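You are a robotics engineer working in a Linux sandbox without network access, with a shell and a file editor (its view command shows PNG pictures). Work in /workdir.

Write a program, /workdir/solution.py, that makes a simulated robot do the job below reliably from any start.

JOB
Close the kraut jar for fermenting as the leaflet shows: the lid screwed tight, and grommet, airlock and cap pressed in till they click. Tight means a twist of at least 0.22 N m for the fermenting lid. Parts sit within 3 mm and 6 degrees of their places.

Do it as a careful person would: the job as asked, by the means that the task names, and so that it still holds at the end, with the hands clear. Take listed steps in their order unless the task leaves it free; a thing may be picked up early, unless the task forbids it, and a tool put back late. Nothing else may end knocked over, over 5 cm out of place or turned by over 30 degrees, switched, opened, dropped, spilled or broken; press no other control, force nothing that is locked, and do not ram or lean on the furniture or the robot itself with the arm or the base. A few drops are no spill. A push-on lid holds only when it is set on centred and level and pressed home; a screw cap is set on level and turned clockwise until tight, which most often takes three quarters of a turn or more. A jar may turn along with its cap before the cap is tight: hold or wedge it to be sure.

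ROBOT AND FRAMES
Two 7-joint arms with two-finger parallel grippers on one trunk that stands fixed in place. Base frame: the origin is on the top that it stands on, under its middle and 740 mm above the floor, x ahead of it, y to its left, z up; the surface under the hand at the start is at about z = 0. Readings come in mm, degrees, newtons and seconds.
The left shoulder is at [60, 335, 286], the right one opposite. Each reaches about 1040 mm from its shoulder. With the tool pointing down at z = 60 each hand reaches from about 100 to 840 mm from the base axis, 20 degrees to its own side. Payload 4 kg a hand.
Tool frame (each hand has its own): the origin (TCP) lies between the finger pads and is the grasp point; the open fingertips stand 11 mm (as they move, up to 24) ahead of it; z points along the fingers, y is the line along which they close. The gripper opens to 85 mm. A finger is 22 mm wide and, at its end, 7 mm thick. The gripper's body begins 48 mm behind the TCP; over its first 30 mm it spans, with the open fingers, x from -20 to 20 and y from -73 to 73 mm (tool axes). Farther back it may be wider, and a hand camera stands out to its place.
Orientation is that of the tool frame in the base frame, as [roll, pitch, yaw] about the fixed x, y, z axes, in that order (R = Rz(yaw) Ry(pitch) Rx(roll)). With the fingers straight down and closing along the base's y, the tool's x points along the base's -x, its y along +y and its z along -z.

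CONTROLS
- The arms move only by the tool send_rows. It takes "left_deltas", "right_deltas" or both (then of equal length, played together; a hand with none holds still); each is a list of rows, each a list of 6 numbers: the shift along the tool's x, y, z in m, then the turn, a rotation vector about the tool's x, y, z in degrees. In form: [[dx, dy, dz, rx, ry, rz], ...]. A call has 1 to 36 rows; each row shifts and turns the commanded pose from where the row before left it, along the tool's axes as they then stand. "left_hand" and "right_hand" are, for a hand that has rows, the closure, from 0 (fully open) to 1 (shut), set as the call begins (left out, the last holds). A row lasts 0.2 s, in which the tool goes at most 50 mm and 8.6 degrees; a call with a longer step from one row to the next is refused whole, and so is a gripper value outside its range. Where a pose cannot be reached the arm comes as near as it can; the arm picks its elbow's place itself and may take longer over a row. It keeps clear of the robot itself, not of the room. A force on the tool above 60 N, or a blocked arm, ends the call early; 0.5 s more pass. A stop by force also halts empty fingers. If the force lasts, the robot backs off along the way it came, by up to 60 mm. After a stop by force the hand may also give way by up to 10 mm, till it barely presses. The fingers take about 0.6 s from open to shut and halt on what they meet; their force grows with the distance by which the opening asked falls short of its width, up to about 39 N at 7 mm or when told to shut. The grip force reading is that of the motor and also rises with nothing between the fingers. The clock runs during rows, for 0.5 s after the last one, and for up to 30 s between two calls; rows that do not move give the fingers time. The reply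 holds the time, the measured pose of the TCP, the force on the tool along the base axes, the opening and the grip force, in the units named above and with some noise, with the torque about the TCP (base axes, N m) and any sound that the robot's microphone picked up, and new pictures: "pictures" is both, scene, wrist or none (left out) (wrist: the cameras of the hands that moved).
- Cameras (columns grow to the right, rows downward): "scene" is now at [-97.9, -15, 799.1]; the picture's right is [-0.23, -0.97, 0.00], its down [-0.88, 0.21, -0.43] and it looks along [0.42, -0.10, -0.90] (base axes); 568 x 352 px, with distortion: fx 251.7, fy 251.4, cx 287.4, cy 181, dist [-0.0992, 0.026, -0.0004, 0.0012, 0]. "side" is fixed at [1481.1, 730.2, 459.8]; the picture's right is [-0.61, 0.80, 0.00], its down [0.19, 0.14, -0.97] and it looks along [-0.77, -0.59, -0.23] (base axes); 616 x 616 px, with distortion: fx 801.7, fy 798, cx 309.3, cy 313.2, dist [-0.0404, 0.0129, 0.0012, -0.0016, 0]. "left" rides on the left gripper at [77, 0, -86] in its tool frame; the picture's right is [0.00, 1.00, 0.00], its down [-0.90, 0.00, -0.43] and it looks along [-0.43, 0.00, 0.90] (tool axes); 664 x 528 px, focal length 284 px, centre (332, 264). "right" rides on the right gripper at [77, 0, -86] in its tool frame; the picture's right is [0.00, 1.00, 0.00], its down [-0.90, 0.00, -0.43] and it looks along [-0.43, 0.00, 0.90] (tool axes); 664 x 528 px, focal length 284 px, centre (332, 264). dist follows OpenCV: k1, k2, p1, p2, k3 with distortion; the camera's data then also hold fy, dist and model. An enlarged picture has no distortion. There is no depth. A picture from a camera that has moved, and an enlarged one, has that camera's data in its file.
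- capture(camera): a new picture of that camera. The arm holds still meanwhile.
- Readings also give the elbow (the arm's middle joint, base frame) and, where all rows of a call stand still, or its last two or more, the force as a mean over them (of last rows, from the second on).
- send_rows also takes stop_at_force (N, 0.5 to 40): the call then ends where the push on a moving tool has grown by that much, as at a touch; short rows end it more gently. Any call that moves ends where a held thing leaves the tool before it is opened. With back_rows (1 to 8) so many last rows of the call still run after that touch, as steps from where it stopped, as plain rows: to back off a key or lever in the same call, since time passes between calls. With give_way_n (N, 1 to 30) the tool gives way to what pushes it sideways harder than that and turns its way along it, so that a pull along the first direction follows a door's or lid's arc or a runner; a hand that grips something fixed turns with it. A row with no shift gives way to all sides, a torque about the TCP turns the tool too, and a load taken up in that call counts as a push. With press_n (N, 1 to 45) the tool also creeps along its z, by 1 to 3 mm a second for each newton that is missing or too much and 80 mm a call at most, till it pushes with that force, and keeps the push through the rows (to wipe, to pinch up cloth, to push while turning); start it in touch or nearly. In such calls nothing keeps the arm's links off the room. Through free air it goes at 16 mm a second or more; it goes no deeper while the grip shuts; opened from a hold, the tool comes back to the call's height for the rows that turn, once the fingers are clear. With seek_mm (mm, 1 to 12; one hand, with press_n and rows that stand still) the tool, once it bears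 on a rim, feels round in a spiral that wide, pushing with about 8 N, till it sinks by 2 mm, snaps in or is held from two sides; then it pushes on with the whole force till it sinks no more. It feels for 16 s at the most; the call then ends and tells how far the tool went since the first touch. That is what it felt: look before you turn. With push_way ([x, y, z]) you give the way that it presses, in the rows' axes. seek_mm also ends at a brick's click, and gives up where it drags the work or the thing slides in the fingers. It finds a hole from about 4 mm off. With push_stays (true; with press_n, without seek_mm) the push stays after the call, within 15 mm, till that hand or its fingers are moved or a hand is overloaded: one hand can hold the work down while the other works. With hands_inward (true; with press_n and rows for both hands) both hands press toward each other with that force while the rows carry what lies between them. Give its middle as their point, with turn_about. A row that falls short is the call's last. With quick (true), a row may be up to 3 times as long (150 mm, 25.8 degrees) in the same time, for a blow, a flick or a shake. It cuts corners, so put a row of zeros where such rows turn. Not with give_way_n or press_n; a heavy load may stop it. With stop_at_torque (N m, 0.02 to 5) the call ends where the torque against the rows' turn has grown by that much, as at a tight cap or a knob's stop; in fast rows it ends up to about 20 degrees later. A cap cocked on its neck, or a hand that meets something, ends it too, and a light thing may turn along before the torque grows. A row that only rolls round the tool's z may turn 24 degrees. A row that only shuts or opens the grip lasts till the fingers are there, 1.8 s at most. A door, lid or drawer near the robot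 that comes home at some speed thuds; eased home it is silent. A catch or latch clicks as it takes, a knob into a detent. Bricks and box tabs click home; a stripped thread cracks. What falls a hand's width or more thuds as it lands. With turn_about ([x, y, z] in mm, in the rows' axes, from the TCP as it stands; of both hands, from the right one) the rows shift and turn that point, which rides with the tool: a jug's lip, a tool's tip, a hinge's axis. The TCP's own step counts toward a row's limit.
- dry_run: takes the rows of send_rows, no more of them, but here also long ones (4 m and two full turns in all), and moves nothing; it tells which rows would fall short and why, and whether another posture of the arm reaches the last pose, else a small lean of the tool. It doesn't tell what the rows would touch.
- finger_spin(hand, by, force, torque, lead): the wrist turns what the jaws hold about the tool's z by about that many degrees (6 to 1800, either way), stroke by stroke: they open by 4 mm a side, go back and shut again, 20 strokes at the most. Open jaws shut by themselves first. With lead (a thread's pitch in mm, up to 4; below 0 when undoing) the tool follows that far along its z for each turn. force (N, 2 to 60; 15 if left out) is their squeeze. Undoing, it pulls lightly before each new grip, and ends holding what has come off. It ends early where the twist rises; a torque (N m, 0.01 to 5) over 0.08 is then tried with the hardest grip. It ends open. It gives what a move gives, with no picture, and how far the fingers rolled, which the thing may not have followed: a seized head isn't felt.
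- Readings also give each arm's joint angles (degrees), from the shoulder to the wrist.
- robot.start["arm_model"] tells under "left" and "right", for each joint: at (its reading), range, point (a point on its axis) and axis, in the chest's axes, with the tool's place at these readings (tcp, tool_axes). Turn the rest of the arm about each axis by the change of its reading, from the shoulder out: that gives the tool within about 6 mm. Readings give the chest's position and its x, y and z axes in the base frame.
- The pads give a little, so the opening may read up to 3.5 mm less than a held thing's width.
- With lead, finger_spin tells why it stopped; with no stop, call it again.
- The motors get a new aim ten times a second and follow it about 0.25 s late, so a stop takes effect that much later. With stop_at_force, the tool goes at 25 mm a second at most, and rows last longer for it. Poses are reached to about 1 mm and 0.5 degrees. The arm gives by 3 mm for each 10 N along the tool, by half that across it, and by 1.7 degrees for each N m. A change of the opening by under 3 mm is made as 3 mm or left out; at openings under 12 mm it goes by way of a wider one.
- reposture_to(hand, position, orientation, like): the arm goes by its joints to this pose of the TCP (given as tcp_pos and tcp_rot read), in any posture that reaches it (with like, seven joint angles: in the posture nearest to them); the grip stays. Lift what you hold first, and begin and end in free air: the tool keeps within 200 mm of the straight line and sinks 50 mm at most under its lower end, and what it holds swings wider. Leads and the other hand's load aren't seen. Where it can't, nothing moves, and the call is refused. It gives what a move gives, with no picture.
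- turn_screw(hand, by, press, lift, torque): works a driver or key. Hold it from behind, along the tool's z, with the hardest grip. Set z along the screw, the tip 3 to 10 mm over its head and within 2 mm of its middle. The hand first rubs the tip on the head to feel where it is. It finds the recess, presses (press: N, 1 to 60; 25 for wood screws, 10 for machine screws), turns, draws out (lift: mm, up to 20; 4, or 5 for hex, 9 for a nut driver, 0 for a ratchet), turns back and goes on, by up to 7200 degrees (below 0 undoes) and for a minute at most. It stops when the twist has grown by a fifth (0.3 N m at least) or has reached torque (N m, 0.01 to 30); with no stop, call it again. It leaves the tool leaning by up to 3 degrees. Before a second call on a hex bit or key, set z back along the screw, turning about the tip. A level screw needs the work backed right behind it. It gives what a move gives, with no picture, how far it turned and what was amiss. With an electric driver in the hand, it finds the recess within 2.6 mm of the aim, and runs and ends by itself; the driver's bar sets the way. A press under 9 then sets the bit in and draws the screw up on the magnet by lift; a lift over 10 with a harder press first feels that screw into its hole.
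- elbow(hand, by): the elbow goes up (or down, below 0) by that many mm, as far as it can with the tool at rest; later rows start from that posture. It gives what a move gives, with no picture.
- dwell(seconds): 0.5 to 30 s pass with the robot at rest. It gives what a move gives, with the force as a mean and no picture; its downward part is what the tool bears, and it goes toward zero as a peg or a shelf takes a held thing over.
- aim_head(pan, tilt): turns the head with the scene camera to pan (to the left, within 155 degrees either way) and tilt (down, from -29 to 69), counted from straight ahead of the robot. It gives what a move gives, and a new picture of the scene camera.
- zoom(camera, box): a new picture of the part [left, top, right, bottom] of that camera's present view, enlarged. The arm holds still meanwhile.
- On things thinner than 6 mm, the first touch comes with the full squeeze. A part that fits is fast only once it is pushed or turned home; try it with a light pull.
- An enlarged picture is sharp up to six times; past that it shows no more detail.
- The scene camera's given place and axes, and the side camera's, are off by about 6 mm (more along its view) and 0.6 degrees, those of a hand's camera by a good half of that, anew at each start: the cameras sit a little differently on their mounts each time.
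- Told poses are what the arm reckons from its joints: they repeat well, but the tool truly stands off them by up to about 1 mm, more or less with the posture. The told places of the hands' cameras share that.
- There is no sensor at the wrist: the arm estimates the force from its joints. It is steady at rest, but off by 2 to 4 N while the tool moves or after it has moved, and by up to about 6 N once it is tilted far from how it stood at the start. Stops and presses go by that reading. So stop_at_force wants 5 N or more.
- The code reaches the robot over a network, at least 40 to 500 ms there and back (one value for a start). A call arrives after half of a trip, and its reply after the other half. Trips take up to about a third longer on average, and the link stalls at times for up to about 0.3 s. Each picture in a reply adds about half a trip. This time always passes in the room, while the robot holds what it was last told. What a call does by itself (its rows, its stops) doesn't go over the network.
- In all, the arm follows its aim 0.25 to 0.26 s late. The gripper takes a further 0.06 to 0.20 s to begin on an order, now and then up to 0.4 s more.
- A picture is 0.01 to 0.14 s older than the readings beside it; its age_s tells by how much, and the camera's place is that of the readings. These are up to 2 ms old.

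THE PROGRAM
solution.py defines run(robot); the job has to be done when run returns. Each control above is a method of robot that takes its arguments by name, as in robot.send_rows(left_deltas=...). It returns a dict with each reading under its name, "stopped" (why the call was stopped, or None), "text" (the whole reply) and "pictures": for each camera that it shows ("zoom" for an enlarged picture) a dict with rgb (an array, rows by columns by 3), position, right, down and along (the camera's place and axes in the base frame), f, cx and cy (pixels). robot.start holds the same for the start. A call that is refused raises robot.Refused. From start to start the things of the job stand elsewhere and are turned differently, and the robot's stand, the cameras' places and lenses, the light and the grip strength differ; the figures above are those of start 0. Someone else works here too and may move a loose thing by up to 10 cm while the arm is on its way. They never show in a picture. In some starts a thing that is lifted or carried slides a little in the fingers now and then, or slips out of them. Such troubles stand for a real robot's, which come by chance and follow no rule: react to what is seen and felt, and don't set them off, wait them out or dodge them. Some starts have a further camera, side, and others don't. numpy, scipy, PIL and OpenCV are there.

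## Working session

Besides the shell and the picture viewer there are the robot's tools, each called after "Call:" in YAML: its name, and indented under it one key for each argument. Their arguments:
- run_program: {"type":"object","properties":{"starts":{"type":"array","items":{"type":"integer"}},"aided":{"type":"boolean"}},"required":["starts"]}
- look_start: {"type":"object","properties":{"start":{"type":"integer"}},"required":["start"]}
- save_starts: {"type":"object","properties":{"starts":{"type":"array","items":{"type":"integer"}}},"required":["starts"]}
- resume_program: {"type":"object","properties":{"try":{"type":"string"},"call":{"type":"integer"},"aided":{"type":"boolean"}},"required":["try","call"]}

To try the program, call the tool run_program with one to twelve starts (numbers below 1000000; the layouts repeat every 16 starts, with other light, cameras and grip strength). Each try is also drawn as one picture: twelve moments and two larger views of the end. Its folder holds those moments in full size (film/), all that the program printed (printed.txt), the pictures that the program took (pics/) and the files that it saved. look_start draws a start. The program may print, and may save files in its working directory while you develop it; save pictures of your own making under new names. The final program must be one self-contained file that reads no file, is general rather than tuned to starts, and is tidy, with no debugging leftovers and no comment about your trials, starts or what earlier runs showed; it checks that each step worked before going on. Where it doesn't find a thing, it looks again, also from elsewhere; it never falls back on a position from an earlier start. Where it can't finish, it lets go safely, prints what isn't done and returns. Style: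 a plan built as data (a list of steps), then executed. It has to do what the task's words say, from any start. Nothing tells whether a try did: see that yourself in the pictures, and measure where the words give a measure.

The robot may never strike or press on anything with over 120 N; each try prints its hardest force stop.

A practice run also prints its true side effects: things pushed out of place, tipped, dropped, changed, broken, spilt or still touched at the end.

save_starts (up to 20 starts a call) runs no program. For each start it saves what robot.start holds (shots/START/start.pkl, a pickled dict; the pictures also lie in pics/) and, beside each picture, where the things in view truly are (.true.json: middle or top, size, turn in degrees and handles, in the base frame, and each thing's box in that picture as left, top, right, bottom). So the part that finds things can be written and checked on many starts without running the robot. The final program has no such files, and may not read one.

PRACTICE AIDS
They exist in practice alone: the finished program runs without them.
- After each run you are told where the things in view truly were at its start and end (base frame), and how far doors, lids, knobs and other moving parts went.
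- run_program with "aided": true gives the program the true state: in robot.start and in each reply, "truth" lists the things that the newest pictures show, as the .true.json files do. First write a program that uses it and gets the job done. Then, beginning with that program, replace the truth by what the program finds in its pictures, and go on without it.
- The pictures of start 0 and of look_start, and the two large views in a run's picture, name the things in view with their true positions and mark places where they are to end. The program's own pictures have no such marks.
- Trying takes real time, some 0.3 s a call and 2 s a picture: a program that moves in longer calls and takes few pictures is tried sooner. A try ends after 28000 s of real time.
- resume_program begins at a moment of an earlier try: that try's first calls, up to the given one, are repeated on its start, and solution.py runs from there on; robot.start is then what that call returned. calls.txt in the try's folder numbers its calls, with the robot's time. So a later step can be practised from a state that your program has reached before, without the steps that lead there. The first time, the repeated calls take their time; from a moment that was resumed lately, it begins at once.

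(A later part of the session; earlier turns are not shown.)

View /workdir/runs/060_start156/film.png

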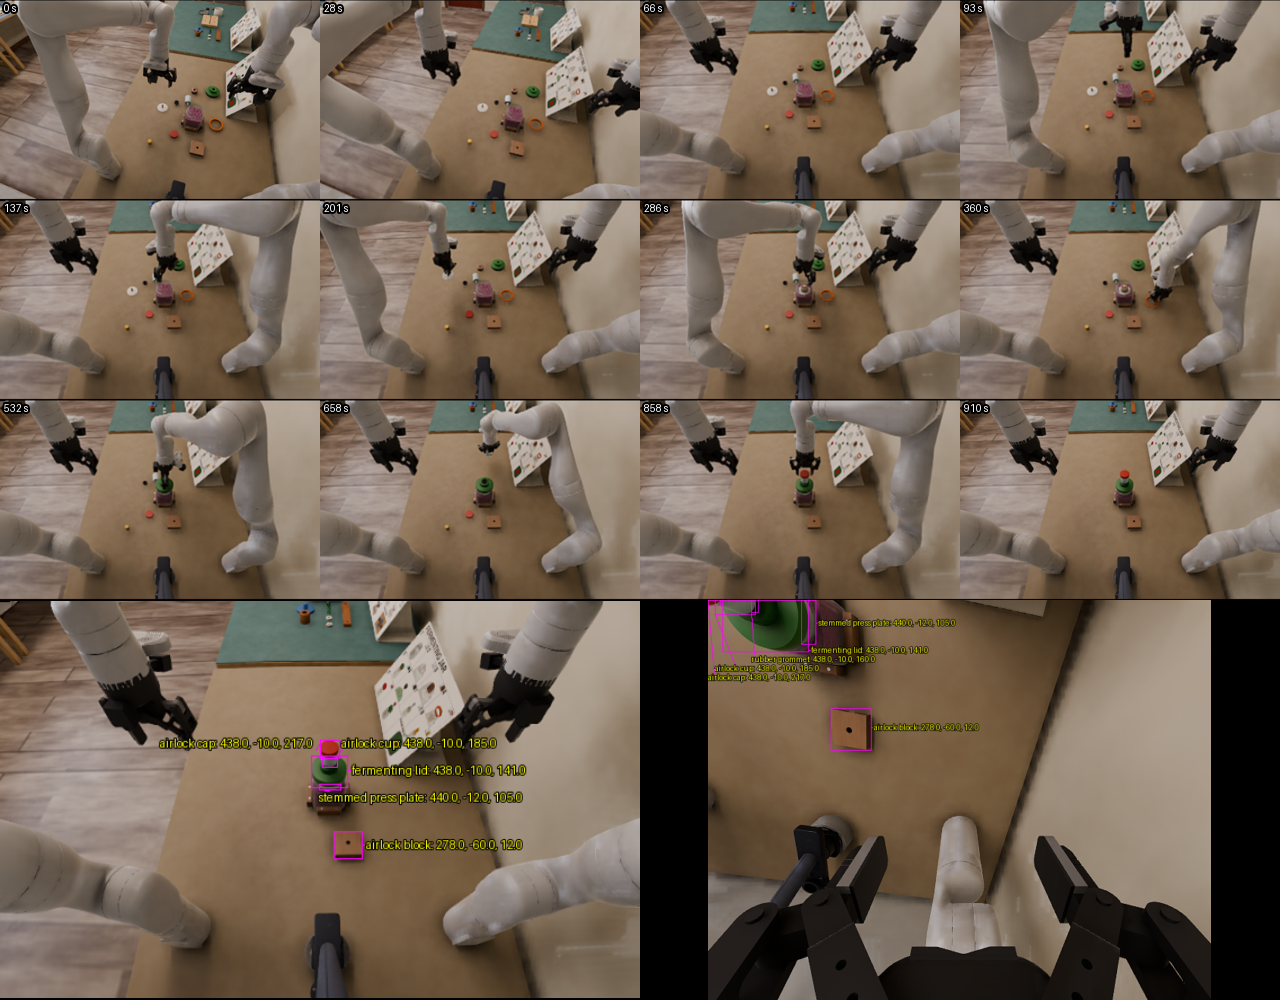

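```bash
cd /workdir && cat runs/060_start156/printed.txt; echo; tail -5 runs/060_start156/calls.txt; head -5 runs/060_start156/calls.txt; cat dev/p8_job.py
```

```text
the plate is in place
the weight is in place
the plate is in place
seal: the seal left the fingers
the seal is in place
the plate is in place
the lid is in place
the grommet is in place
the cup is in place
the bell is in place
cap: it stands on a rim
cap: it stands on a rim
the cap is in place
the jar is closed

383 897.7 s reposture_to
384 898.2 s zoom
385 904.0 s reposture_to
386 904.5 s zoom
387 910.0 s reposture_to
1 8.4 s reposture_to
2 11.1 s reposture_to
3 11.5 s capture
4 13.0 s reposture_to
5 14.3 s reposture_to


# ----------------------------------------------------------------------------- the job

@dataclass(frozen=True)
class Step:
    """One picture of the leaflet: a part goes onto another. The heights are those of the part's underside."""

    part: Thing
    onto: Thing
    mouth: float              # the top of all that is already on the jar
    rests: float              # where the part comes to rest by itself
    home: float               # where it has to end
    fasten: Callable = None   # what brings it from the one to the other
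    tips_above: float = 0.0   # the fingertips stay above this, and the part drops the rest of the way
    let_go_at: float = 0.0    # so it does from this height, where the arm would jolt the jar by landing it
    press_gap: float = 0.0    # the opening with which the fingertips press on its top
    clicks: bool = False
    seek: float = 0.0         # how widely it may feel about for its hole
    play: float = 4.0         # how far off the axis it may end
    stray: float = 4.0        # farther off than this, it is taken up and put on again


class Job(Crew):
    """Carries out steps: each round it does whatever the state of the part calls for."""

    ROUNDS = 30
    ATTEMPTS = 4
    PITCH = 4.0  # of the jar's thread

    def __init__(self, robot):
        super().__init__(robot)
        self.last_seen, self.misses, self.dead_ends, self.attempts = {}, 0, 0, 0
        self.checked, self.fast, self.screwed = False, False, 0.0

    def carry_out(self, step):
        self.link.clicks, self.dead_ends, self.attempts, self.checked, self.fast = 0, 0, 0, False, False
        for _ in range(self.ROUNDS):
            try:
                if self.advance(step):
                    return True
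            except (Setback, self.refusal) as setback:
                print(f"{step.part.name}: {setback}")
                self.withdraw(step)
        return False

    def advance(self, step):
        part, room = step.part, self.room
        if self.active.part is part:
            self.deliver(self.active, step)
        elif part not in room.where:
            self.search(part, self.last_seen.get(part, room.where[JAR].p))
        elif part not in room.stack:
            self.take(step)
        elif not self.checked:
            self.check_seat(step)
        elif self.is_home(step):
            return True
        elif self.attempts == self.ATTEMPTS:
            raise Stuck(f"the {part.name} does not go home")
        else:
            self.attempts, self.checked = self.attempts + 1, False
            step.fasten(self, step)
        return False

    def withdraw(self, step):
        """After a setback: bring the hand back into free air, and mark where a lost part left it."""
        arm, part = self.active, step.part
        try:
            if arm.part is None and part not in self.room.where and part not in self.last_seen:
                self.last_seen[part] = arm.pose.p
                if np.linalg.norm((arm.pose.p - self.room.where[JAR].p)[:2]) < 110:
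                    self.expect_on_jar(step)
            if arm.part is None and arm.way_out is not None:
                arm.open_to(max(arm.gap, part.grip.width) + 6)
            arm.back_out()
        except (Setback, self.refusal) as setback:
            print(f"{part.name}: {setback}")

    def expect_on_jar(self, step):
        self.room.where[step.part] = Pose(vec(*self.room.where[step.onto].p[:2], step.rests))
        self.room.stack.append(step.part)
        self.checked, self.fast, self.screwed = False, False, 0.0

    # ---- taking

    @staticmethod
    def ready_to_put(part, held, allowance=0.0):
        """Whether a part that is held like this can go onto the jar."""
        return angle_between(held.z, -UP) < (92 if part is CUP else 18) + allowance

    def lowest(self, step, held):
        """How low the part's underside is carried."""
        tips = held.local([(x, 0, tip_reach(step.part.grip.width)) for x in (-11, 11)])[:, 2].min()
        return max(step.home - 3, step.tips_above - tips, step.let_go_at)

    def way_to_jar(self, step, arm, start, held):
        lowest = self.lowest(step, held)
        goal = Pose(vec(*self.known(arm, JAR).p[:2], lowest))
        return way_to_put(self.room, arm, start, step.part, held, goal, step.mouth + 45 - lowest)

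    def way_to_table(self, part, arm, start, held, tilt):
        hand_on_top = Pose(R=turn(-UP * bearing(held.R[2])))
        for drop, place in product((0, 6), free_places(self.room, arm, part)[:36:12]):
            goal = (part.shape.resting(place, tilt) @ hand_on_top).shifted(UP * drop)
            reach = way_to_put(self.room, arm, start, part, held, goal, 70)
            if reach is not None:
                return reach
        return None

    def plan_take(self, step):
        """A grasp from which the part can go straight onto the jar, or else to a better place on the table."""
        part, room = step.part, self.room
        pose = room.where[part]
        slight, steep = ((0, 20, -20, 40, -40) if part is CUP else (0, 15, -15)), (0, 15, -15, 30, -30, 45, -45, 58, -58)
        options = [(slight, 18, None), (steep, 18, part.tilts[0]), (slight, 8, None), (steep, 8, part.tilts[0])]
        for leans, slack, tilt in options + [(steep, 12, 90)] * (90 in part.tilts):
            ways = []
            for reach in ways_to_take(room, part, pose, leans, slack):
                held = reach.tool.inverse() @ pose
                askew = 0 if tilt is None else abs(angle_between(held.z, -UP) - tilt)
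                if self.ready_to_put(part, held) if tilt is None else askew < 62:
                    ways.append((reach.cost + askew, reach, held))
            for _, reach, held in sorted(ways, key=lambda way: way[0])[:8]:
                arm, start = reach.arm, reach.posture
                if room.route(arm, arm.posture, start, hand_cloud(reach.opening)) and (
                        self.way_to_jar(step, arm, start, held) if tilt is None
                        else self.way_to_table(part, arm, start, held, tilt)):
                    return reach
        self.last_seen[part], self.dead_ends = room.where.pop(part).p, self.dead_ends + 1
        raise (Setback if self.dead_ends < 3 else Stuck)(f"there is no way to take the {part.name}")

    def take(self, step):
        part, room = step.part, self.room
        planned, reach = room.where[part], self.plan_take(step)
        arm = reach.arm
        arm.open_to(reach.opening)
        self.travel(reach)
        if self.measure(arm, part) <= 0.45:
            self.last_seen[part] = room.where.pop(part).p
            raise Setback("it is no longer where it was")
        pose = self.known(arm, part)
        change = room.where[part].carry(part.shape.middle) - planned.carry(part.shape.middle)
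        if np.linalg.norm(change) > 6 or angle_between(pose.z, planned.z) > 8:
            return
        arm.way_out = pose @ planned.inverse() @ reach.hover
        arm.move(arm.way_out)
        if arm.move(pose @ planned.inverse() @ reach.tool, pace=5, stop_at_force=8):
            arm.back_out()
            self.check_neighbours(arm, part)
            raise Setback("the fingers met something on the way down")
        arm.grip(part, pose)
        del room.where[part]
        self.misses = 0
        self.last_seen.pop(part, None)
        arm.back_out()

    def check_neighbours(self, arm, part):
        place = self.room.where[part].p
        near = [thing for thing in ON_TABLE if thing in self.room.where and thing not in self.room.stack
                and np.linalg.norm(self.room.where[thing].p - place) < 190]
        for thing in [thing for thing in near if self.measure(arm, thing) <= 0.45]:
            self.search(thing, self.room.where[thing].p)

    # ---- putting

    def on_axis(self, arm, step, height):
        """The tool pose, near the present one, that holds the part upright over its seat with its underside at a height."""
        R = turn_onto(arm.aim.R @ arm.held.z, UP) @ arm.aim.R
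        seat = self.known(arm, step.onto).carry(UP * step.onto.shape.height)
        return Pose(vec(*seat[:2], height) - R @ arm.held.p, R)

    def deliver(self, arm, step):
        """Carry the held part over its seat and line it up there, till it stays put in the fingers."""
        part = step.part
        ready = self.misses < 4 and self.ready_to_put(part, arm.held, 8)
        reach = ready and self.way_to_jar(step, arm, arm.posture, arm.held)
        if not reach:
            return self.set_down(arm)
        self.travel(reach)
        arm.way_out = reach.hover
        self.measure_in_hand(arm)
        from_above = step.onto is not JAR and reach.tool.z[2] < -0.8
        if step.onto is not JAR and self.ready_to_put(part, arm.held, 8):
            over = self.on_axis(arm, step, step.mouth + 25)
            arm.move(over.shifted(-60 * unit(over.R[:, 0] * [1, 1, 0])) if from_above else over)
            self.measure(arm, step.onto)
        for _ in range(3):
            if not self.ready_to_put(part, arm.held, 8):
                return arm.back_out()
            arm.way_out, before = self.on_axis(arm, step, step.mouth + 45), arm.held
            arm.move(self.on_axis(arm, step, step.mouth + 22))
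            arm.move(self.on_axis(arm, step, step.mouth + 8), pace=5, stop_at_force=8)
            self.measure_in_hand(arm, step.onto if from_above else None)
            if np.linalg.norm(arm.held.p - before.p) < 1.5 and angle_between(arm.held.z, before.z) < 2.5:
                break
        self.insert(arm, step)

    def insert(self, arm, step):
        """Lower the held part along the axis till it rests, push it on its way, and let go."""
        def stands_high(by):
            return touched and (arm.pose @ arm.held).p[2] > max(lowest, step.rests) + by

        lowest = self.lowest(step, arm.held)
        arm.move(self.on_axis(arm, step, step.mouth + 6), pace=2, stop_at_force=8)
        touched = arm.move(self.on_axis(arm, step, lowest), pace=2, stop_at_force=6)
        for _ in range(3):
            if step.clicks and (step.seek or self.misses > 1) and stands_high(2):
                arm.press(9, splay=0)
        if step.seek and stands_high(step.mouth - step.rests - 2.5):
            arm.press(9, splay=0, seek_mm=step.seek)
        if stands_high(4):
            self.misses += 1
            raise Setback("it stands on a rim")
        arm.let_go()
        self.expect_on_jar(step)
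        arm.back_out()

    def set_down(self, arm):
        """Put the held part on a free place of the table, as near to upright as the hand can turn it."""
        part, shape = arm.part, arm.part.shape
        self.measure_in_hand(arm)
        for tilt in part.tilts:
            reach = self.way_to_table(part, arm, arm.posture, arm.held, tilt)
            if reach is not None:
                break
        else:
            raise Setback(f"there is no place for the {part.name}")
        goal = reach.tool @ arm.held
        self.travel(reach)
        self.measure_in_hand(arm)
        R = turn_onto(reach.tool.R @ arm.held.z, goal.z) @ reach.tool.R
        tool = Pose(goal.p - R @ arm.held.p, R)
        arm.way_out = tool.shifted(UP * 70)
        arm.move(arm.way_out)
        if not arm.move(tool.shifted(UP * 12), pace=5, stop_at_force=8):
            arm.move(tool.shifted(-UP * 3), pace=2, stop_at_force=6)
        arm.let_go()
        self.learn(arm, part, shape.resting(goal.carry(shape.middle), tilt, bearing(goal.z)))
        arm.back_out()

    # ---- checking and making fast

    def misfit(self, step):
        """How far a part on the jar is off the axis, how much it leans, and how far its high side is above home."""
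        pose, shape = self.room.where[step.part], step.part.shape
        aside = np.linalg.norm((pose.carry(shape.middle) - self.room.where[JAR].p)[:2])
        return aside, angle_between(pose.z, UP), pose.p[2] + shape.radius * np.hypot(*pose.z[:2]) - step.home

    def check_seat(self, step):
        """Look at a part on the jar. If it is not there or not on its way home, it has to be fetched again."""
        part = step.part
        score = self.inspect(part, (step.home, step.mouth))
        aside, lean, high = self.misfit(step)
        self.checked = True
        if part is not self.room.stack[-1]:
            return
        if score < 0.45:
            self.room.stack.remove(part)
            self.last_seen[part] = self.room.where.pop(part).p
            raise Setback("it is not on the jar")
        if not self.is_home(step) and (step.fasten is None or aside > step.stray or lean > 14):
            self.room.stack.remove(part)
            raise Setback(f"it sits {aside:.1f} mm off the middle, {lean:.0f} degrees askew and {high:.1f} mm high")

    def is_home(self, step):
        aside, lean, high = self.misfit(step)
        loose = step.rests == step.home
        held = self.link.clicks > 0 if step.clicks else self.fast or loose
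        lenience = 0.3 * self.attempts
        return held and aside < step.play + lenience and lean < 4.5 and abs(high) < (7 if loose else 2.2) + lenience

    def hover_over(self, thing, tips, gap, dislike=lambda reach: abs(reach.posture[6])):
        """Bring the hand upright over a thing; gives the pose in which its tips are at a place beside its axis."""
        arm = self.active
        place = self.known(arm, thing).p * [1, 1, 0] + tips + UP * tip_reach(gap)
        cloud, solids = hand_cloud(gap), self.room.solids(arm, self.room.stack)
        reaches = [self.room.reach(arm, Pose(place, hand_axes(yaw)), Pose(place + UP * 45, hand_axes(yaw)), cloud, solids)
                   for yaw in YAWS]
        reach = min(filter(None, reaches), default=None,
                    key=lambda r: r.cost + 0.1 * np.abs(r.posture - arm.posture).sum() + dislike(r))
        if reach is None:
            raise Setback(f"the {arm.side} hand does not get over the jar")
        self.travel(reach)
        arm.way_out = reach.hover
        return reach.tool

    def centre(self, step):
        """Shut the fingers over the jar's axis on the top of the stem, which draws the plate and its load there."""
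        arm, room = self.active, self.room
        off = (room.where[PLATE].p - room.where[JAR].p) * [1, 1, 0]
        tool = self.hover_over(JAR, UP * (step.home + 35.5), 12, lambda reach: 300 * abs(unit(off) @ reach.tool.R[:, 0]))
        opening = 17 + 2 * np.linalg.norm(off)
        arm.open_to(opening)
        if arm.move(tool, pace=5, stop_at_force=8):
            raise Setback("the fingers met something on the way down")
        arm.open_to(10)
        arm.open_to(opening)
        for thing in {PLATE, WEIGHT} & set(room.stack):
            room.where[thing] = room.where[thing].shifted(-off)
        arm.back_out()

    def press_home(self, step):
        """Press on the part's top with the fingertips, harder step by step; on a leaning ring, on its high side."""
        arm, part = self.active, step.part
        top, axis = step.home + part.shape.height, self.room.where[part].z
        lopsided = part.grip.beside > 0 and angle_between(axis, UP) > 2.2
        gap, aside = (0.0, -part.grip.beside * unit(axis * [1, 1, 0])) if lopsided else (step.press_gap, 0.0)
        tool = self.hover_over(part, aside + UP * top, gap)
        arm.open_to(gap)
        if not arm.move(tool.shifted(UP * (step.rests - step.home + 8)), pace=5, stop_at_force=8):
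            arm.move(tool.shifted(-UP * 2), pace=2, stop_at_force=8)
        high = np.inf
        for force in range(9, 46, 4 if step.clicks else 9):
            arm.press(force)
            was_down, high = high < 1, arm.pose.p[2] - tip_reach(arm.gap) - top
            if self.link.clicks > 0 if step.clicks else was_down:
                break
        self.room.where[part].p[2], self.fast = step.home + max(high, 0), high < 2.5 and not lopsided
        for lighter in (0.6 * force, 6):
            arm.press(lighter)
        arm.back_out()

    def screw_tight(self, step):
        """Take the lid by its knob and turn it clockwise till the twist is well over what is asked.
        If it binds short of the thread's end, it is turned harder, which draws the seal down."""
        arm, part = self.active, step.part
        knob = self.room.where[part].p[2] + part.grip.level - part.grip.bite
        tool = self.hover_over(part, UP * (knob + 1), part.grip.width)
        arm.open_to(part.grip.width + 14)
        if arm.move(tool, pace=5, stop_at_force=8):
            raise Setback("the fingers met something on the way down")
        for torque in (0.45, 0.6, 0.6, 0.6, 0.75, 0.75):
            reply = self.link.call("finger_spin", hand=arm.side, by=720, force=30, torque=torque, lead=self.PITCH)
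            self.screwed += self.PITCH * reply["fingers rolled"] / 360
            self.fast = "rose to the torque" in str(reply["stopped"])
            if not self.fast or self.screwed > step.rests - step.home - 1:
                break
        arm.aim = arm.pose
        if self.fast:
            self.room.where[part].p[2] = step.home
        arm.way_out = arm.aim.shifted(UP * 50)
        arm.open_to(part.grip.width + 14)
        arm.back_out()

    def clear_hands(self):
        """Put down what is still held, and take both arms away from the work."""
        for arm in sorted(self.arms, key=lambda arm: arm is not self.active):
            for _ in range(2):
                if arm.part is not None:
                    self.try_to(self.set_down, arm)
                self.try_to(self.park, arm)

    def try_to(self, action, arm):
        try:
            action(arm)
        except (Setback, self.refusal) as setback:
            print(setback)


SEAT_PLATE = Step(PLATE, JAR, mouth=135, rests=85, home=85, fasten=Job.centre, play=1.2, stray=12)
PLAN = [
    SEAT_PLATE,
    Step(WEIGHT, PLATE, mouth=135, rests=89, home=89, tips_above=131, play=14),
    SEAT_PLATE,  # the weight may shift the plate as it lands
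    Step(SEAL, JAR, mouth=135, rests=132.5, home=126, fasten=Job.press_home, press_gap=67),
    replace(SEAT_PLATE, play=2.0),  # and so may the press on the seal
    Step(LID, SEAL, mouth=138, rests=128, home=122, fasten=Job.screw_tight, let_go_at=131),
    Step(GROMMET, LID, mouth=160, rests=151, home=150, fasten=Job.press_home, tips_above=160.5, clicks=True, seek=4),
    Step(CUP, GROMMET, mouth=170, rests=151.5, home=150, fasten=Job.press_home, press_gap=25, clicks=True, seek=4),
    Step(BELL, CUP, mouth=220, rests=185, home=185, tips_above=222),
    Step(CAP, CUP, mouth=220, rests=211.5, home=210.5, fasten=Job.press_home, clicks=True),
]


def run(robot):
    job, left = Job(robot), list(PLAN)
    try:
        job.get_ready()
        while left and job.carry_out(left[0]):
            print(f"the {left.pop(0).part.name} is in place")
    except Exception as trouble:  # whatever ends the job, the hands still have to come clear
        print(f"giving up: {trouble}")
    job.clear_hands()
    print("not done: " + ", ".join(step.part.name for step in left) if left else "the jar is closed")
```

Call:
run_program:
  starts: [165,166,167,168,169,170,171,172,173,174,175,176]
  aided: false

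```text
start 165: the program ran to its end; ended at 799 s after 394 calls; force stops 0; side effects: none; picture: runs/061_start165/film.png
truly, at the start (base frame, mm): stemmed press plate middle [316.0, 97.0, 20.0], turned -103.0 degrees; stoneware weight middle [493.0, 101.0, 13.0], turned 75.0 degrees; lip seal middle [599.0, 67.0, 6.0], turned -40.0 degrees; airlock bell middle [412.0, 110.0, 16.0], turned 94.0 degrees; fermenting lid middle [450.0, -139.0, 19.0], turned 45.0 degrees; rubber grommet middle [180.0, -247.0, 10.0], turned -168.0 degrees; airlock cup middle [194.0, -179.0, 19.0], turned 163.0 degrees; airlock cap middle [151.0, -39.0, 7.0], turned -82.0 degrees; square kraut jar middle [438.0, -10.0, 68.0], turned 180.0 degrees; fermenting jar leaflet middle [641.0, -329.0, 133.0], turned 180.0 degrees; airlock block middle [263.0, -88.0, 12.0], turned 162.0 degrees
truly, at the end (base frame, mm): stemmed press plate middle [438.0, -10.0, 105.0], turned -120.0 degrees; stoneware weight middle [438.0, -9.0, 102.0], turned 73.0 degrees; lip seal middle [438.0, -10.0, 132.0], turned -59.0 degrees; airlock bell middle [438.0, -10.0, 201.0], turned 82.0 degrees; fermenting lid middle [438.0, -10.0, 141.0], turned -128.0 degrees; rubber grommet middle [438.0, -10.0, 160.0], turned -140.0 degrees; airlock cup middle [438.0, -10.0, 185.0], turned -93.0 degrees; airlock cap middle [438.0, -10.0, 217.0], turned -47.0 degrees; airlock block middle [263.0, -88.0, 12.0], turned 162.0 degrees
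plate: the fingers shut to 0 mm and not on the plate
plate: it is no longer where it was
the plate is in place
the weight is in place
the plate is in place
the seal is in place
the plate is in place
the lid is in place
the grommet is in place
the cup is in place
the bell is in place
cap: it stands on a rim
cap: it stands on a rim
the cap is in place
the jar is closed

start 166: the program ran to its end; ended at 772 s after 425 calls; force stops 0; side effects: none; picture: runs/061_start166/film.png
truly, at the start (base frame, mm): stemmed press plate middle [438.0, -156.0, 20.0], turned -120.0 degrees; stoneware weight middle [564.0, 8.0, 13.0], turned 100.0 degrees; lip seal middle [428.0, 220.0, 6.0], turned -47.0 degrees; airlock bell middle [119.0, 7.0, 16.0], turned 105.0 degrees; fermenting lid middle [799.0, -47.0, 19.0], turned 119.0 degrees; rubber grommet middle [128.0, 123.0, 10.0], turned 111.0 degrees; airlock cup middle [203.0, -110.0, 19.0], turned -168.0 degrees; airlock cap middle [199.0, 14.0, 7.0], turned 103.0 degrees; square kraut jar middle [438.0, -10.0, 68.0], turned 180.0 degrees; airlock block middle [278.0, -60.0, 12.0], turned 180.0 degrees
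truly, at the end (base frame, mm): stemmed press plate middle [439.0, -10.0, 105.0], turned -119.0 degrees; stoneware weight middle [439.0, -10.0, 102.0], turned 74.0 degrees; lip seal middle [438.0, -10.0, 132.0], turned -78.0 degrees; airlock bell middle [439.0, -10.0, 201.0], turned 61.0 degrees; fermenting lid middle [438.0, -10.0, 141.0], turned -38.0 degrees; rubber grommet middle [438.0, -10.0, 160.0], turned 67.0 degrees; airlock cup middle [438.0, -10.0, 185.0], turned -168.0 degrees; airlock cap middle [438.0, -10.0, 217.0], turned 32.0 degrees; airlock block middle [278.0, -60.0, 12.0], turned 180.0 degrees
the plate is in place
the weight is in place
the plate is in place
the seal is in place
the plate is in place
the lid is in place
the grommet is in place
the cup is in place
the bell is in place
cap: it stands on a rim
cap: it stands on a rim
cap: it stands on a rim
cap: it stands on a rim
cap: it stands on a rim
cap: it stands on a rim
the cap is in place
the jar is closed

start 167: the program ran to its end; ended at 728 s after 339 calls; force stops 0; side effects: none; picture: runs/061_start167/film.png
truly, at the start (base frame, mm): stemmed press plate middle [478.0, 188.0, 20.0], turned 165.0 degrees; stoneware weight middle [448.0, 100.0, 13.0], turned 160.0 degrees; lip seal middle [556.0, -165.0, 6.0], turned -84.0 degrees; airlock bell middle [412.0, -116.0, 16.0], turned -3.0 degrees; fermenting lid middle [698.0, -13.0, 19.0], turned 40.0 degrees; rubber grommet middle [360.0, -213.0, 10.0], turned 0.0 degrees; airlock cup middle [163.0, -17.0, 19.0], turned -70.0 degrees; airlock cap middle [353.0, 133.0, 7.0], turned -91.0 degrees; square kraut jar middle [438.0, -10.0, 68.0], turned 180.0 degrees; fermenting jar leaflet middle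 [627.0, -342.0, 133.0], turned -180.0 degrees; airlock block middle [278.0, -60.0, 12.0], turned 180.0 degrees
truly, at the end (base frame, mm): stemmed press plate middle [437.0, -10.0, 105.0], turned 151.0 degrees; stoneware weight middle [437.0, -9.0, 102.0], turned 139.0 degrees; lip seal middle [438.0, -10.0, 132.0], turned -54.0 degrees; airlock bell middle [439.0, -11.0, 201.0], turned 26.0 degrees; fermenting lid middle [438.0, -10.0, 141.0], turned -131.0 degrees; rubber grommet middle [438.0, -10.0, 160.0], turned 30.0 degrees; airlock cup middle [438.0, -10.0, 185.0], turned -166.0 degrees; airlock cap middle [438.0, -10.0, 217.0], turned -106.0 degrees
the plate is in place
the weight is in place
the plate is in place
the seal is in place
the plate is in place
the lid is in place
the grommet is in place
the cup is in place
the bell is in place
the cap is in place
the jar is closed

start 168: the program ran to its end; ended at 808 s after 377 calls; force stops 0; side effects: none; picture: runs/061_start168/film.png
truly, at the start (base frame, mm): stemmed press plate middle [463.0, 46.0, 20.0], turned -153.0 degrees; stoneware weight middle [512.0, -49.0, 13.0], turned 139.0 degrees; lip seal middle [656.0, 103.0, 6.0], turned -82.0 degrees; airlock bell middle [483.0, -127.0, 16.0], turned -52.0 degrees; fermenting lid middle [738.0, -147.0, 19.0], turned 36.0 degrees; rubber grommet middle [227.0, 30.0, 10.0], turned -104.0 degrees; airlock cup middle [400.0, 151.0, 19.0], turned -99.0 degrees; airlock cap middle [125.0, -40.0, 7.0], turned 16.0 degrees; square kraut jar middle [388.0, -60.0, 68.0], turned 180.0 degrees; fermenting jar leaflet middle [630.0, -360.0, 133.0], turned 179.0 degrees; airlock block middle [228.0, -110.0, 12.0], turned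 180.0 degrees
truly, at the end (base frame, mm): stemmed press plate middle [387.0, -60.0, 105.0], turned -154.0 degrees; stoneware weight middle [387.0, -60.0, 102.0], turned 119.0 degrees; lip seal middle [388.0, -61.0, 132.0], turned -110.0 degrees; airlock bell middle [390.0, -61.0, 201.0], turned -28.0 degrees; fermenting lid middle [388.0, -60.0, 141.0], turned -122.0 degrees; rubber grommet middle [388.0, -60.0, 160.0], turned -135.0 degrees; airlock cup middle [388.0, -60.0, 185.0], turned -170.0 degrees; airlock cap middle [388.0, -60.0, 217.0], turned 47.0 degrees; square kraut jar middle [388.0, -60.0, 68.0], turned 180.0 degrees; airlock block middle [228.0, -110.0, 12.0], turned 180.0 degrees
the plate is in place
weight: the fingers shut to 0 mm and not on the weight
weight: it is no longer where it was
the weight is in place
the plate is in place
the seal is in place
the plate is in place
the lid is in place
the grommet is in place
the cup is in place
the bell is in place
the cap is in place
the jar is closed

start 169: the program ran to its end; ended at 843 s after 422 calls; force stops 0; side effects: none; picture: runs/061_start169/film.png
truly, at the start (base frame, mm): stemmed press plate middle [632.0, 79.0, 20.0], turned 158.0 degrees; stoneware weight middle [712.0, -92.0, 13.0], turned -164.0 degrees; lip seal middle [604.0, -54.0, 6.0], turned -88.0 degrees; airlock bell middle [238.0, -182.0, 16.0], turned 145.0 degrees; fermenting lid middle [840.0, -4.0, 19.0], turned -99.0 degrees; rubber grommet middle [519.0, -78.0, 10.0], turned 151.0 degrees; airlock cup middle [221.0, 39.0, 19.0], turned 109.0 degrees; airlock cap middle [219.0, -250.0, 7.0], turned -19.0 degrees; square kraut jar middle [438.0, -10.0, 68.0], turned 180.0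 degrees; fermenting jar leaflet middle [636.0, -306.0, 133.0], turned 175.0 degrees; airlock block middle [278.0, -60.0, 12.0], turned 180.0 degrees
truly, at the end (base frame, mm): stemmed press plate middle [439.0, -9.0, 105.0], turned 143.0 degrees; stoneware weight middle [438.0, -10.0, 102.0], turned -136.0 degrees; lip seal middle [438.0, -10.0, 132.0], turned -70.0 degrees; airlock bell middle [438.0, -11.0, 201.0], turned 177.0 degrees; fermenting lid middle [438.0, -10.0, 141.0], turned 94.0 degrees; rubber grommet middle [438.0, -10.0, 160.0], turned 166.0 degrees; airlock cup middle [438.0, -10.0, 185.0], turned 165.0 degrees; airlock cap middle [438.0, -10.0, 217.0], turned 9.0 degrees
plate: the fingers shut to 0 mm and not on the plate
plate: it is no longer where it was
the plate is in place
the weight is in place
the plate is in place
the seal is in place
the plate is in place
the lid is in place
the grommet is in place
the cup is in place
the bell is in place
cap: the cap left the fingers
the cap is in place
the jar is closed

start 170: the program ran to its end; ended at 853 s after 261 calls; force stops 0; side effects: none; picture: runs/061_start170/film.png
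truly, at the start (base frame, mm): stemmed press plate middle [719.0, 41.0, 20.0], turned 102.0 degrees; stoneware weight middle [455.0, 199.0, 13.0], turned -84.0 degrees; lip seal middle [383.0, -188.0, 6.0], turned 109.0 degrees; airlock bell middle [175.0, -31.0, 16.0], turned 90.0 degrees; fermenting lid middle [607.0, -126.0, 19.0], turned -14.0 degrees; rubber grommet middle [272.0, 116.0, 10.0], turned -62.0 degrees; airlock cup middle [362.0, 154.0, 19.0], turned -38.0 degrees; airlock cap middle [190.0, -145.0, 7.0], turned -159.0 degrees; square kraut jar middle [438.0, -10.0, 68.0], turned 180.0 degrees; airlock block middle [278.0, -60.0, 12.0], turned 180.0 degrees; fermenting jar leaflet middle [678.0, -340.0, 133.0], turned -178.0 degrees
truly, at the end (base frame, mm): stemmed press plate middle [649.0, 67.0, 20.0], turned 108.0 degrees; stoneware weight middle [455.0, 199.0, 13.0], turned -84.0 degrees; lip seal middle [383.0, -188.0, 6.0], turned 109.0 degrees; airlock bell middle [175.0, -31.0, 16.0], turned 90.0 degrees; fermenting lid middle [607.0, -126.0, 19.0], turned -14.0 degrees; rubber grommet middle [272.0, 116.0, 10.0], turned -62.0 degrees; airlock cup middle [362.0, 154.0, 19.0], turned -38.0 degrees; airlock cap middle [190.0, -145.0, 7.0], turned -159.0 degrees; airlock block middle [278.0, -60.0, 12.0], turned 180.0 degrees
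plate: the plate left the fingers
giving up: the plate is not to be found
not done: plate, weight, plate, seal, plate, lid, grommet, cup, bell, cap

start 171: the program ran to its end; ended at 752 s after 358 calls; force stops 0; side effects: none; picture: runs/061_start171/film.png
truly, at the start (base frame, mm): stemmed press plate middle [695.0, -134.0, 20.0], turned 90.0 degrees; stoneware weight middle [689.0, 34.0, 13.0], turned 22.0 degrees; lip seal middle [481.0, -123.0, 6.0], turned 91.0 degrees; airlock bell middle [596.0, 96.0, 16.0], turned 51.0 degrees; fermenting lid middle [747.0, 169.0, 19.0], turned -163.0 degrees; rubber grommet middle [383.0, 204.0, 10.0], turned 141.0 degrees; airlock cup middle [180.0, -26.0, 19.0], turned 136.0 degrees; airlock cap middle [314.0, -146.0, 7.0], turned 98.0 degrees; fermenting jar leaflet middle [676.0, -335.0, 133.0], turned 179.0 degrees; square kraut jar middle [438.0, -10.0, 68.0], turned 180.0 degrees; airlock block middle [278.0, -60.0, 12.0], turned 180.0 degrees
truly, at the end (base frame, mm): stemmed press plate middle [439.0, -9.0, 105.0], turned 106.0 degrees; stoneware weight middle [439.0, -9.0, 102.0], turned -2.0 degrees; lip seal middle [438.0, -10.0, 132.0], turned 77.0 degrees; airlock bell middle [438.0, -11.0, 201.0], turned 30.0 degrees; fermenting lid middle [438.0, -10.0, 141.0], turned -19.0 degrees; rubber grommet middle [438.0, -10.0, 160.0], turned 121.0 degrees; airlock cup middle [438.0, -10.0, 185.0], turned -170.0 degrees; airlock cap middle [438.0, -10.0, 217.0], turned 53.0 degrees; airlock block middle [278.0, -60.0, 12.0], turned 180.0 degrees
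the plate is in place
the weight is in place
the plate is in place
the seal is in place
the plate is in place
the lid is in place
the grommet is in place
the cup is in place
the bell is in place
cap: it stands on a rim
the cap is in place
the jar is closed

start 172: the program ran to its end; ended at 759 s after 379 calls; force stops 0; side effects: none; picture: runs/061_start172/film.png
truly, at the start (base frame, mm): stemmed press plate middle [495.0, 187.0, 20.0], turned -19.0 degrees; stoneware weight middle [678.0, 12.0, 13.0], turned 11.0 degrees; lip seal middle [454.0, -146.0, 6.0], turned -91.0 degrees; airlock bell middle [246.0, 190.0, 16.0], turned -154.0 degrees; fermenting lid middle [705.0, -109.0, 19.0], turned -46.0 degrees; rubber grommet middle [548.0, 109.0, 10.0], turned 31.0 degrees; airlock cup middle [574.0, 41.0, 19.0], turned 120.0 degrees; airlock cap middle [331.0, 75.0, 7.0], turned -90.0 degrees; square kraut jar middle [438.0, -10.0, 68.0], turned 180.0 degrees; fermenting jar leaflet middle [740.0, -297.0, 133.0], turned -179.0 degrees; airlock block middle [278.0, -60.0, 12.0], turned 180.0 degrees
truly, at the end (base frame, mm): stemmed press plate middle [438.0, -10.0, 105.0], turned -33.0 degrees; stoneware weight middle [438.0, -10.0, 102.0], turned 0.0 degrees; lip seal middle [438.0, -11.0, 132.0], turned -58.0 degrees; airlock bell middle [439.0, -10.0, 201.0], turned 176.0 degrees; fermenting lid middle [438.0, -11.0, 141.0], turned 128.0 degrees; rubber grommet middle [438.0, -11.0, 160.0], turned -13.0 degrees; airlock cup middle [438.0, -11.0, 185.0], turned -91.0 degrees; airlock cap middle [438.0, -11.0, 217.0], turned -125.0 degrees; airlock block middle [278.0, -60.0, 12.0], turned 180.0 degrees
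the plate is in place
the weight is in place
the plate is in place
the seal is in place
the plate is in place
the lid is in place
the grommet is in place
the cup is in place
the bell is in place
cap: the fingers shut to 0 mm and not on the cap
cap: it is no longer where it was
cap: it stands on a rim
the cap is in place
the jar is closed

start 173: the program ran to its end; ended at 829 s after 377 calls; force stops 0; side effects: none; picture: runs/061_start173/film.png
truly, at the start (base frame, mm): stemmed press plate middle [666.0, 54.0, 20.0], turned 161.0 degrees; stoneware weight middle [503.0, 92.0, 13.0], turned 45.0 degrees; lip seal middle [576.0, -128.0, 6.0], turned 11.0 degrees; airlock bell middle [216.0, -130.0, 16.0], turned -98.0 degrees; fermenting lid middle [737.0, -148.0, 19.0], turned -112.0 degrees; rubber grommet middle [404.0, -137.0, 10.0], turned -148.0 degrees; airlock cup middle [304.0, 40.0, 19.0], turned -174.0 degrees; airlock cap middle [244.0, 175.0, 7.0], turned 25.0 degrees; fermenting jar leaflet middle [661.0, -338.0, 133.0], turned 179.0 degrees; square kraut jar middle [438.0, -10.0, 68.0], turned 180.0 degrees; airlock block middle [278.0, -60.0, 12.0], turned 180.0 degrees
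truly, at the end (base frame, mm): stemmed press plate middle [437.0, -10.0, 105.0], turned 147.0 degrees; stoneware weight middle [437.0, -10.0, 102.0], turned 15.0 degrees; lip seal middle [439.0, -10.0, 132.0], turned 27.0 degrees; airlock bell middle [439.0, -10.0, 201.0], turned -29.0 degrees; fermenting lid middle [438.0, -10.0, 141.0], turned 92.0 degrees; rubber grommet middle [438.0, -10.0, 160.0], turned -118.0 degrees; airlock cup middle [438.0, -10.0, 185.0], turned 167.0 degrees; airlock cap middle [438.0, -10.0, 217.0], turned -2.0 degrees; airlock block middle [278.0, -60.0, 12.0], turned 180.0 degrees
the plate is in place
the weight is in place
the plate is in place
the seal is in place
the plate is in place
the lid is in place
the grommet is in place
the cup is in place
the bell is in place
cap: it stands on a rim
the cap is in place
the jar is closed

start 174: the program ran to its end; ended at 955 s after 387 calls; force stops 0; side effects: none; picture: runs/061_start174/film.png
truly, at the start (base frame, mm): stemmed press plate middle [620.0, -36.0, 20.0], turned 2.0 degrees; stoneware weight middle [304.0, 61.0, 13.0], turned 65.0 degrees; lip seal middle [565.0, 182.0, 6.0], turned 5.0 degrees; airlock bell middle [198.0, -37.0, 16.0], turned 165.0 degrees; fermenting lid middle [787.0, -192.0, 19.0], turned 149.0 degrees; rubber grommet middle [367.0, -142.0, 10.0], turned -101.0 degrees; airlock cup middle [458.0, 74.0, 19.0], turned 142.0 degrees; airlock cap middle [91.0, -73.0, 7.0], turned 170.0 degrees; fermenting jar leaflet middle [550.0, -376.0, 133.0], turned -180.0 degrees; square kraut jar middle [388.0, -60.0, 68.0], turned 180.0 degrees; airlock block middle [228.0, -110.0, 12.0], turned 180.0 degrees
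truly, at the end (base frame, mm): stemmed press plate middle [389.0, -59.0, 105.0], turned 17.0 degrees; stoneware weight middle [389.0, -59.0, 102.0], turned -59.0 degrees; lip seal middle [389.0, -60.0, 132.0], turned -25.0 degrees; airlock bell middle [388.0, -61.0, 201.0], turned -166.0 degrees; fermenting lid middle [388.0, -60.0, 141.0], turned -20.0 degrees; rubber grommet middle [388.0, -60.0, 160.0], turned -75.0 degrees; airlock cup middle [388.0, -60.0, 185.0], turned 162.0 degrees; airlock cap middle [388.0, -60.0, 217.0], turned -119.0 degrees; fermenting jar leaflet middle [550.0, -376.0, 133.0], turned -180.0 degrees; square kraut jar middle [388.0, -60.0, 68.0], turned -180.0 degrees; airlock block middle [228.0, -110.0, 12.0], turned 180.0 degrees
the plate is in place
the weight is in place
the plate is in place
the seal is in place
the plate is in place
lid: the lid left the fingers
the lid is in place
the grommet is in place
the cup is in place
the bell is in place
cap: it stands on a rim
the cap is in place
the jar is closed

start 175: the program ran to its end; ended at 778 s after 376 calls; force stops 0; side effects: none; picture: runs/061_start175/film.png
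truly, at the start (base frame, mm): stemmed press plate middle [274.0, 81.0, 20.0], turned -86.0 degrees; stoneware weight middle [460.0, 66.0, 13.0], turned 168.0 degrees; lip seal middle [568.0, -48.0, 6.0], turned -157.0 degrees; airlock bell middle [344.0, 27.0, 16.0], turned -165.0 degrees; fermenting lid middle [639.0, 99.0, 19.0], turned -28.0 degrees; rubber grommet middle [279.0, -287.0, 10.0], turned 126.0 degrees; airlock cup middle [182.0, 11.0, 19.0], turned 163.0 degrees; airlock cap middle [349.0, -214.0, 7.0], turned -102.0 degrees; square kraut jar middle [388.0, -60.0, 68.0], turned 180.0 degrees; airlock block middle [228.0, -110.0, 12.0], turned 180.0 degrees; fermenting jar leaflet middle [704.0, -371.0, 133.0], turned -178.0 degrees
truly, at the end (base frame, mm): stemmed press plate middle [388.0, -60.0, 105.0], turned -115.0 degrees; stoneware weight middle [388.0, -60.0, 102.0], turned -175.0 degrees; lip seal middle [388.0, -60.0, 132.0], turned -156.0 degrees; airlock bell middle [388.0, -59.0, 201.0], turned 166.0 degrees; fermenting lid middle [388.0, -60.0, 141.0], turned 113.0 degrees; rubber grommet middle [388.0, -60.0, 160.0], turned 152.0 degrees; airlock cup middle [388.0, -60.0, 185.0], turned 159.0 degrees; airlock cap middle [388.0, -60.0, 217.0], turned -27.0 degrees; square kraut jar middle [388.0, -60.0, 68.0], turned -179.0 degrees; airlock block middle [228.0, -110.0, 12.0], turned 180.0 degrees
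the plate is in place
the weight is in place
the plate is in place
the seal is in place
the plate is in place
lid: the fingers shut to 0 mm and not on the lid
lid: it is no longer where it was
the lid is in place
the grommet is in place
the cup is in place
the bell is in place
the cap is in place
the jar is closed

start 176: the program ran to its end; ended at 912 s after 431 calls; force stops 0; side effects: none; picture: runs/061_start176/film.png
truly, at the start (base frame, mm): stemmed press plate middle [653.0, 164.0, 20.0], turned -170.0 degrees; stoneware weight middle [666.0, -51.0, 13.0], turned -132.0 degrees; lip seal middle [470.0, -209.0, 6.0], turned 5.0 degrees; airlock bell middle [284.0, -23.0, 16.0], turned -47.0 degrees; fermenting lid middle [547.0, -61.0, 19.0], turned 113.0 degrees; rubber grommet middle [29.0, -151.0, 10.0], turned -166.0 degrees; airlock cup middle [479.0, 106.0, 19.0], turned 65.0 degrees; airlock cap middle [180.0, 49.0, 7.0], turned -87.0 degrees; square kraut jar middle [388.0, -60.0, 68.0], turned 180.0 degrees; fermenting jar leaflet middle [576.0, -380.0, 133.0], turned 177.0 degrees; airlock block middle [228.0, -110.0, 12.0], turned 180.0 degrees
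truly, at the end (base frame, mm): stemmed press plate middle [391.0, -61.0, 105.0], turned -169.0 degrees; stoneware weight middle [391.0, -61.0, 102.0], turned -105.0 degrees; lip seal middle [388.0, -60.0, 132.0], turned 82.0 degrees; airlock bell middle [387.0, -60.0, 201.0], turned -18.0 degrees; fermenting lid middle [388.0, -60.0, 141.0], turned -61.0 degrees; rubber grommet middle [388.0, -60.0, 160.0], turned -92.0 degrees; airlock cup middle [388.0, -60.0, 185.0], turned -175.0 degrees; airlock cap middle [388.0, -60.0, 217.0], turned -120.0 degrees; square kraut jar middle [388.0, -60.0, 68.0], turned -178.0 degrees; fermenting jar leaflet middle [576.0, -380.0, 133.0], turned 177.0 degrees; airlock block middle [228.0, -110.0, 12.0], turned 180.0 degrees
the plate is in place
weight: the fingers shut to 0 mm and not on the weight
weight: it is no longer where it was
the weight is in place
the plate is in place
the seal is in place
the plate is in place
the lid is in place
the grommet is in place
the cup is in place
the bell is in place
cap: it stands on a rim
cap: it stands on a rim
the cap is in place
the jar is closed
```

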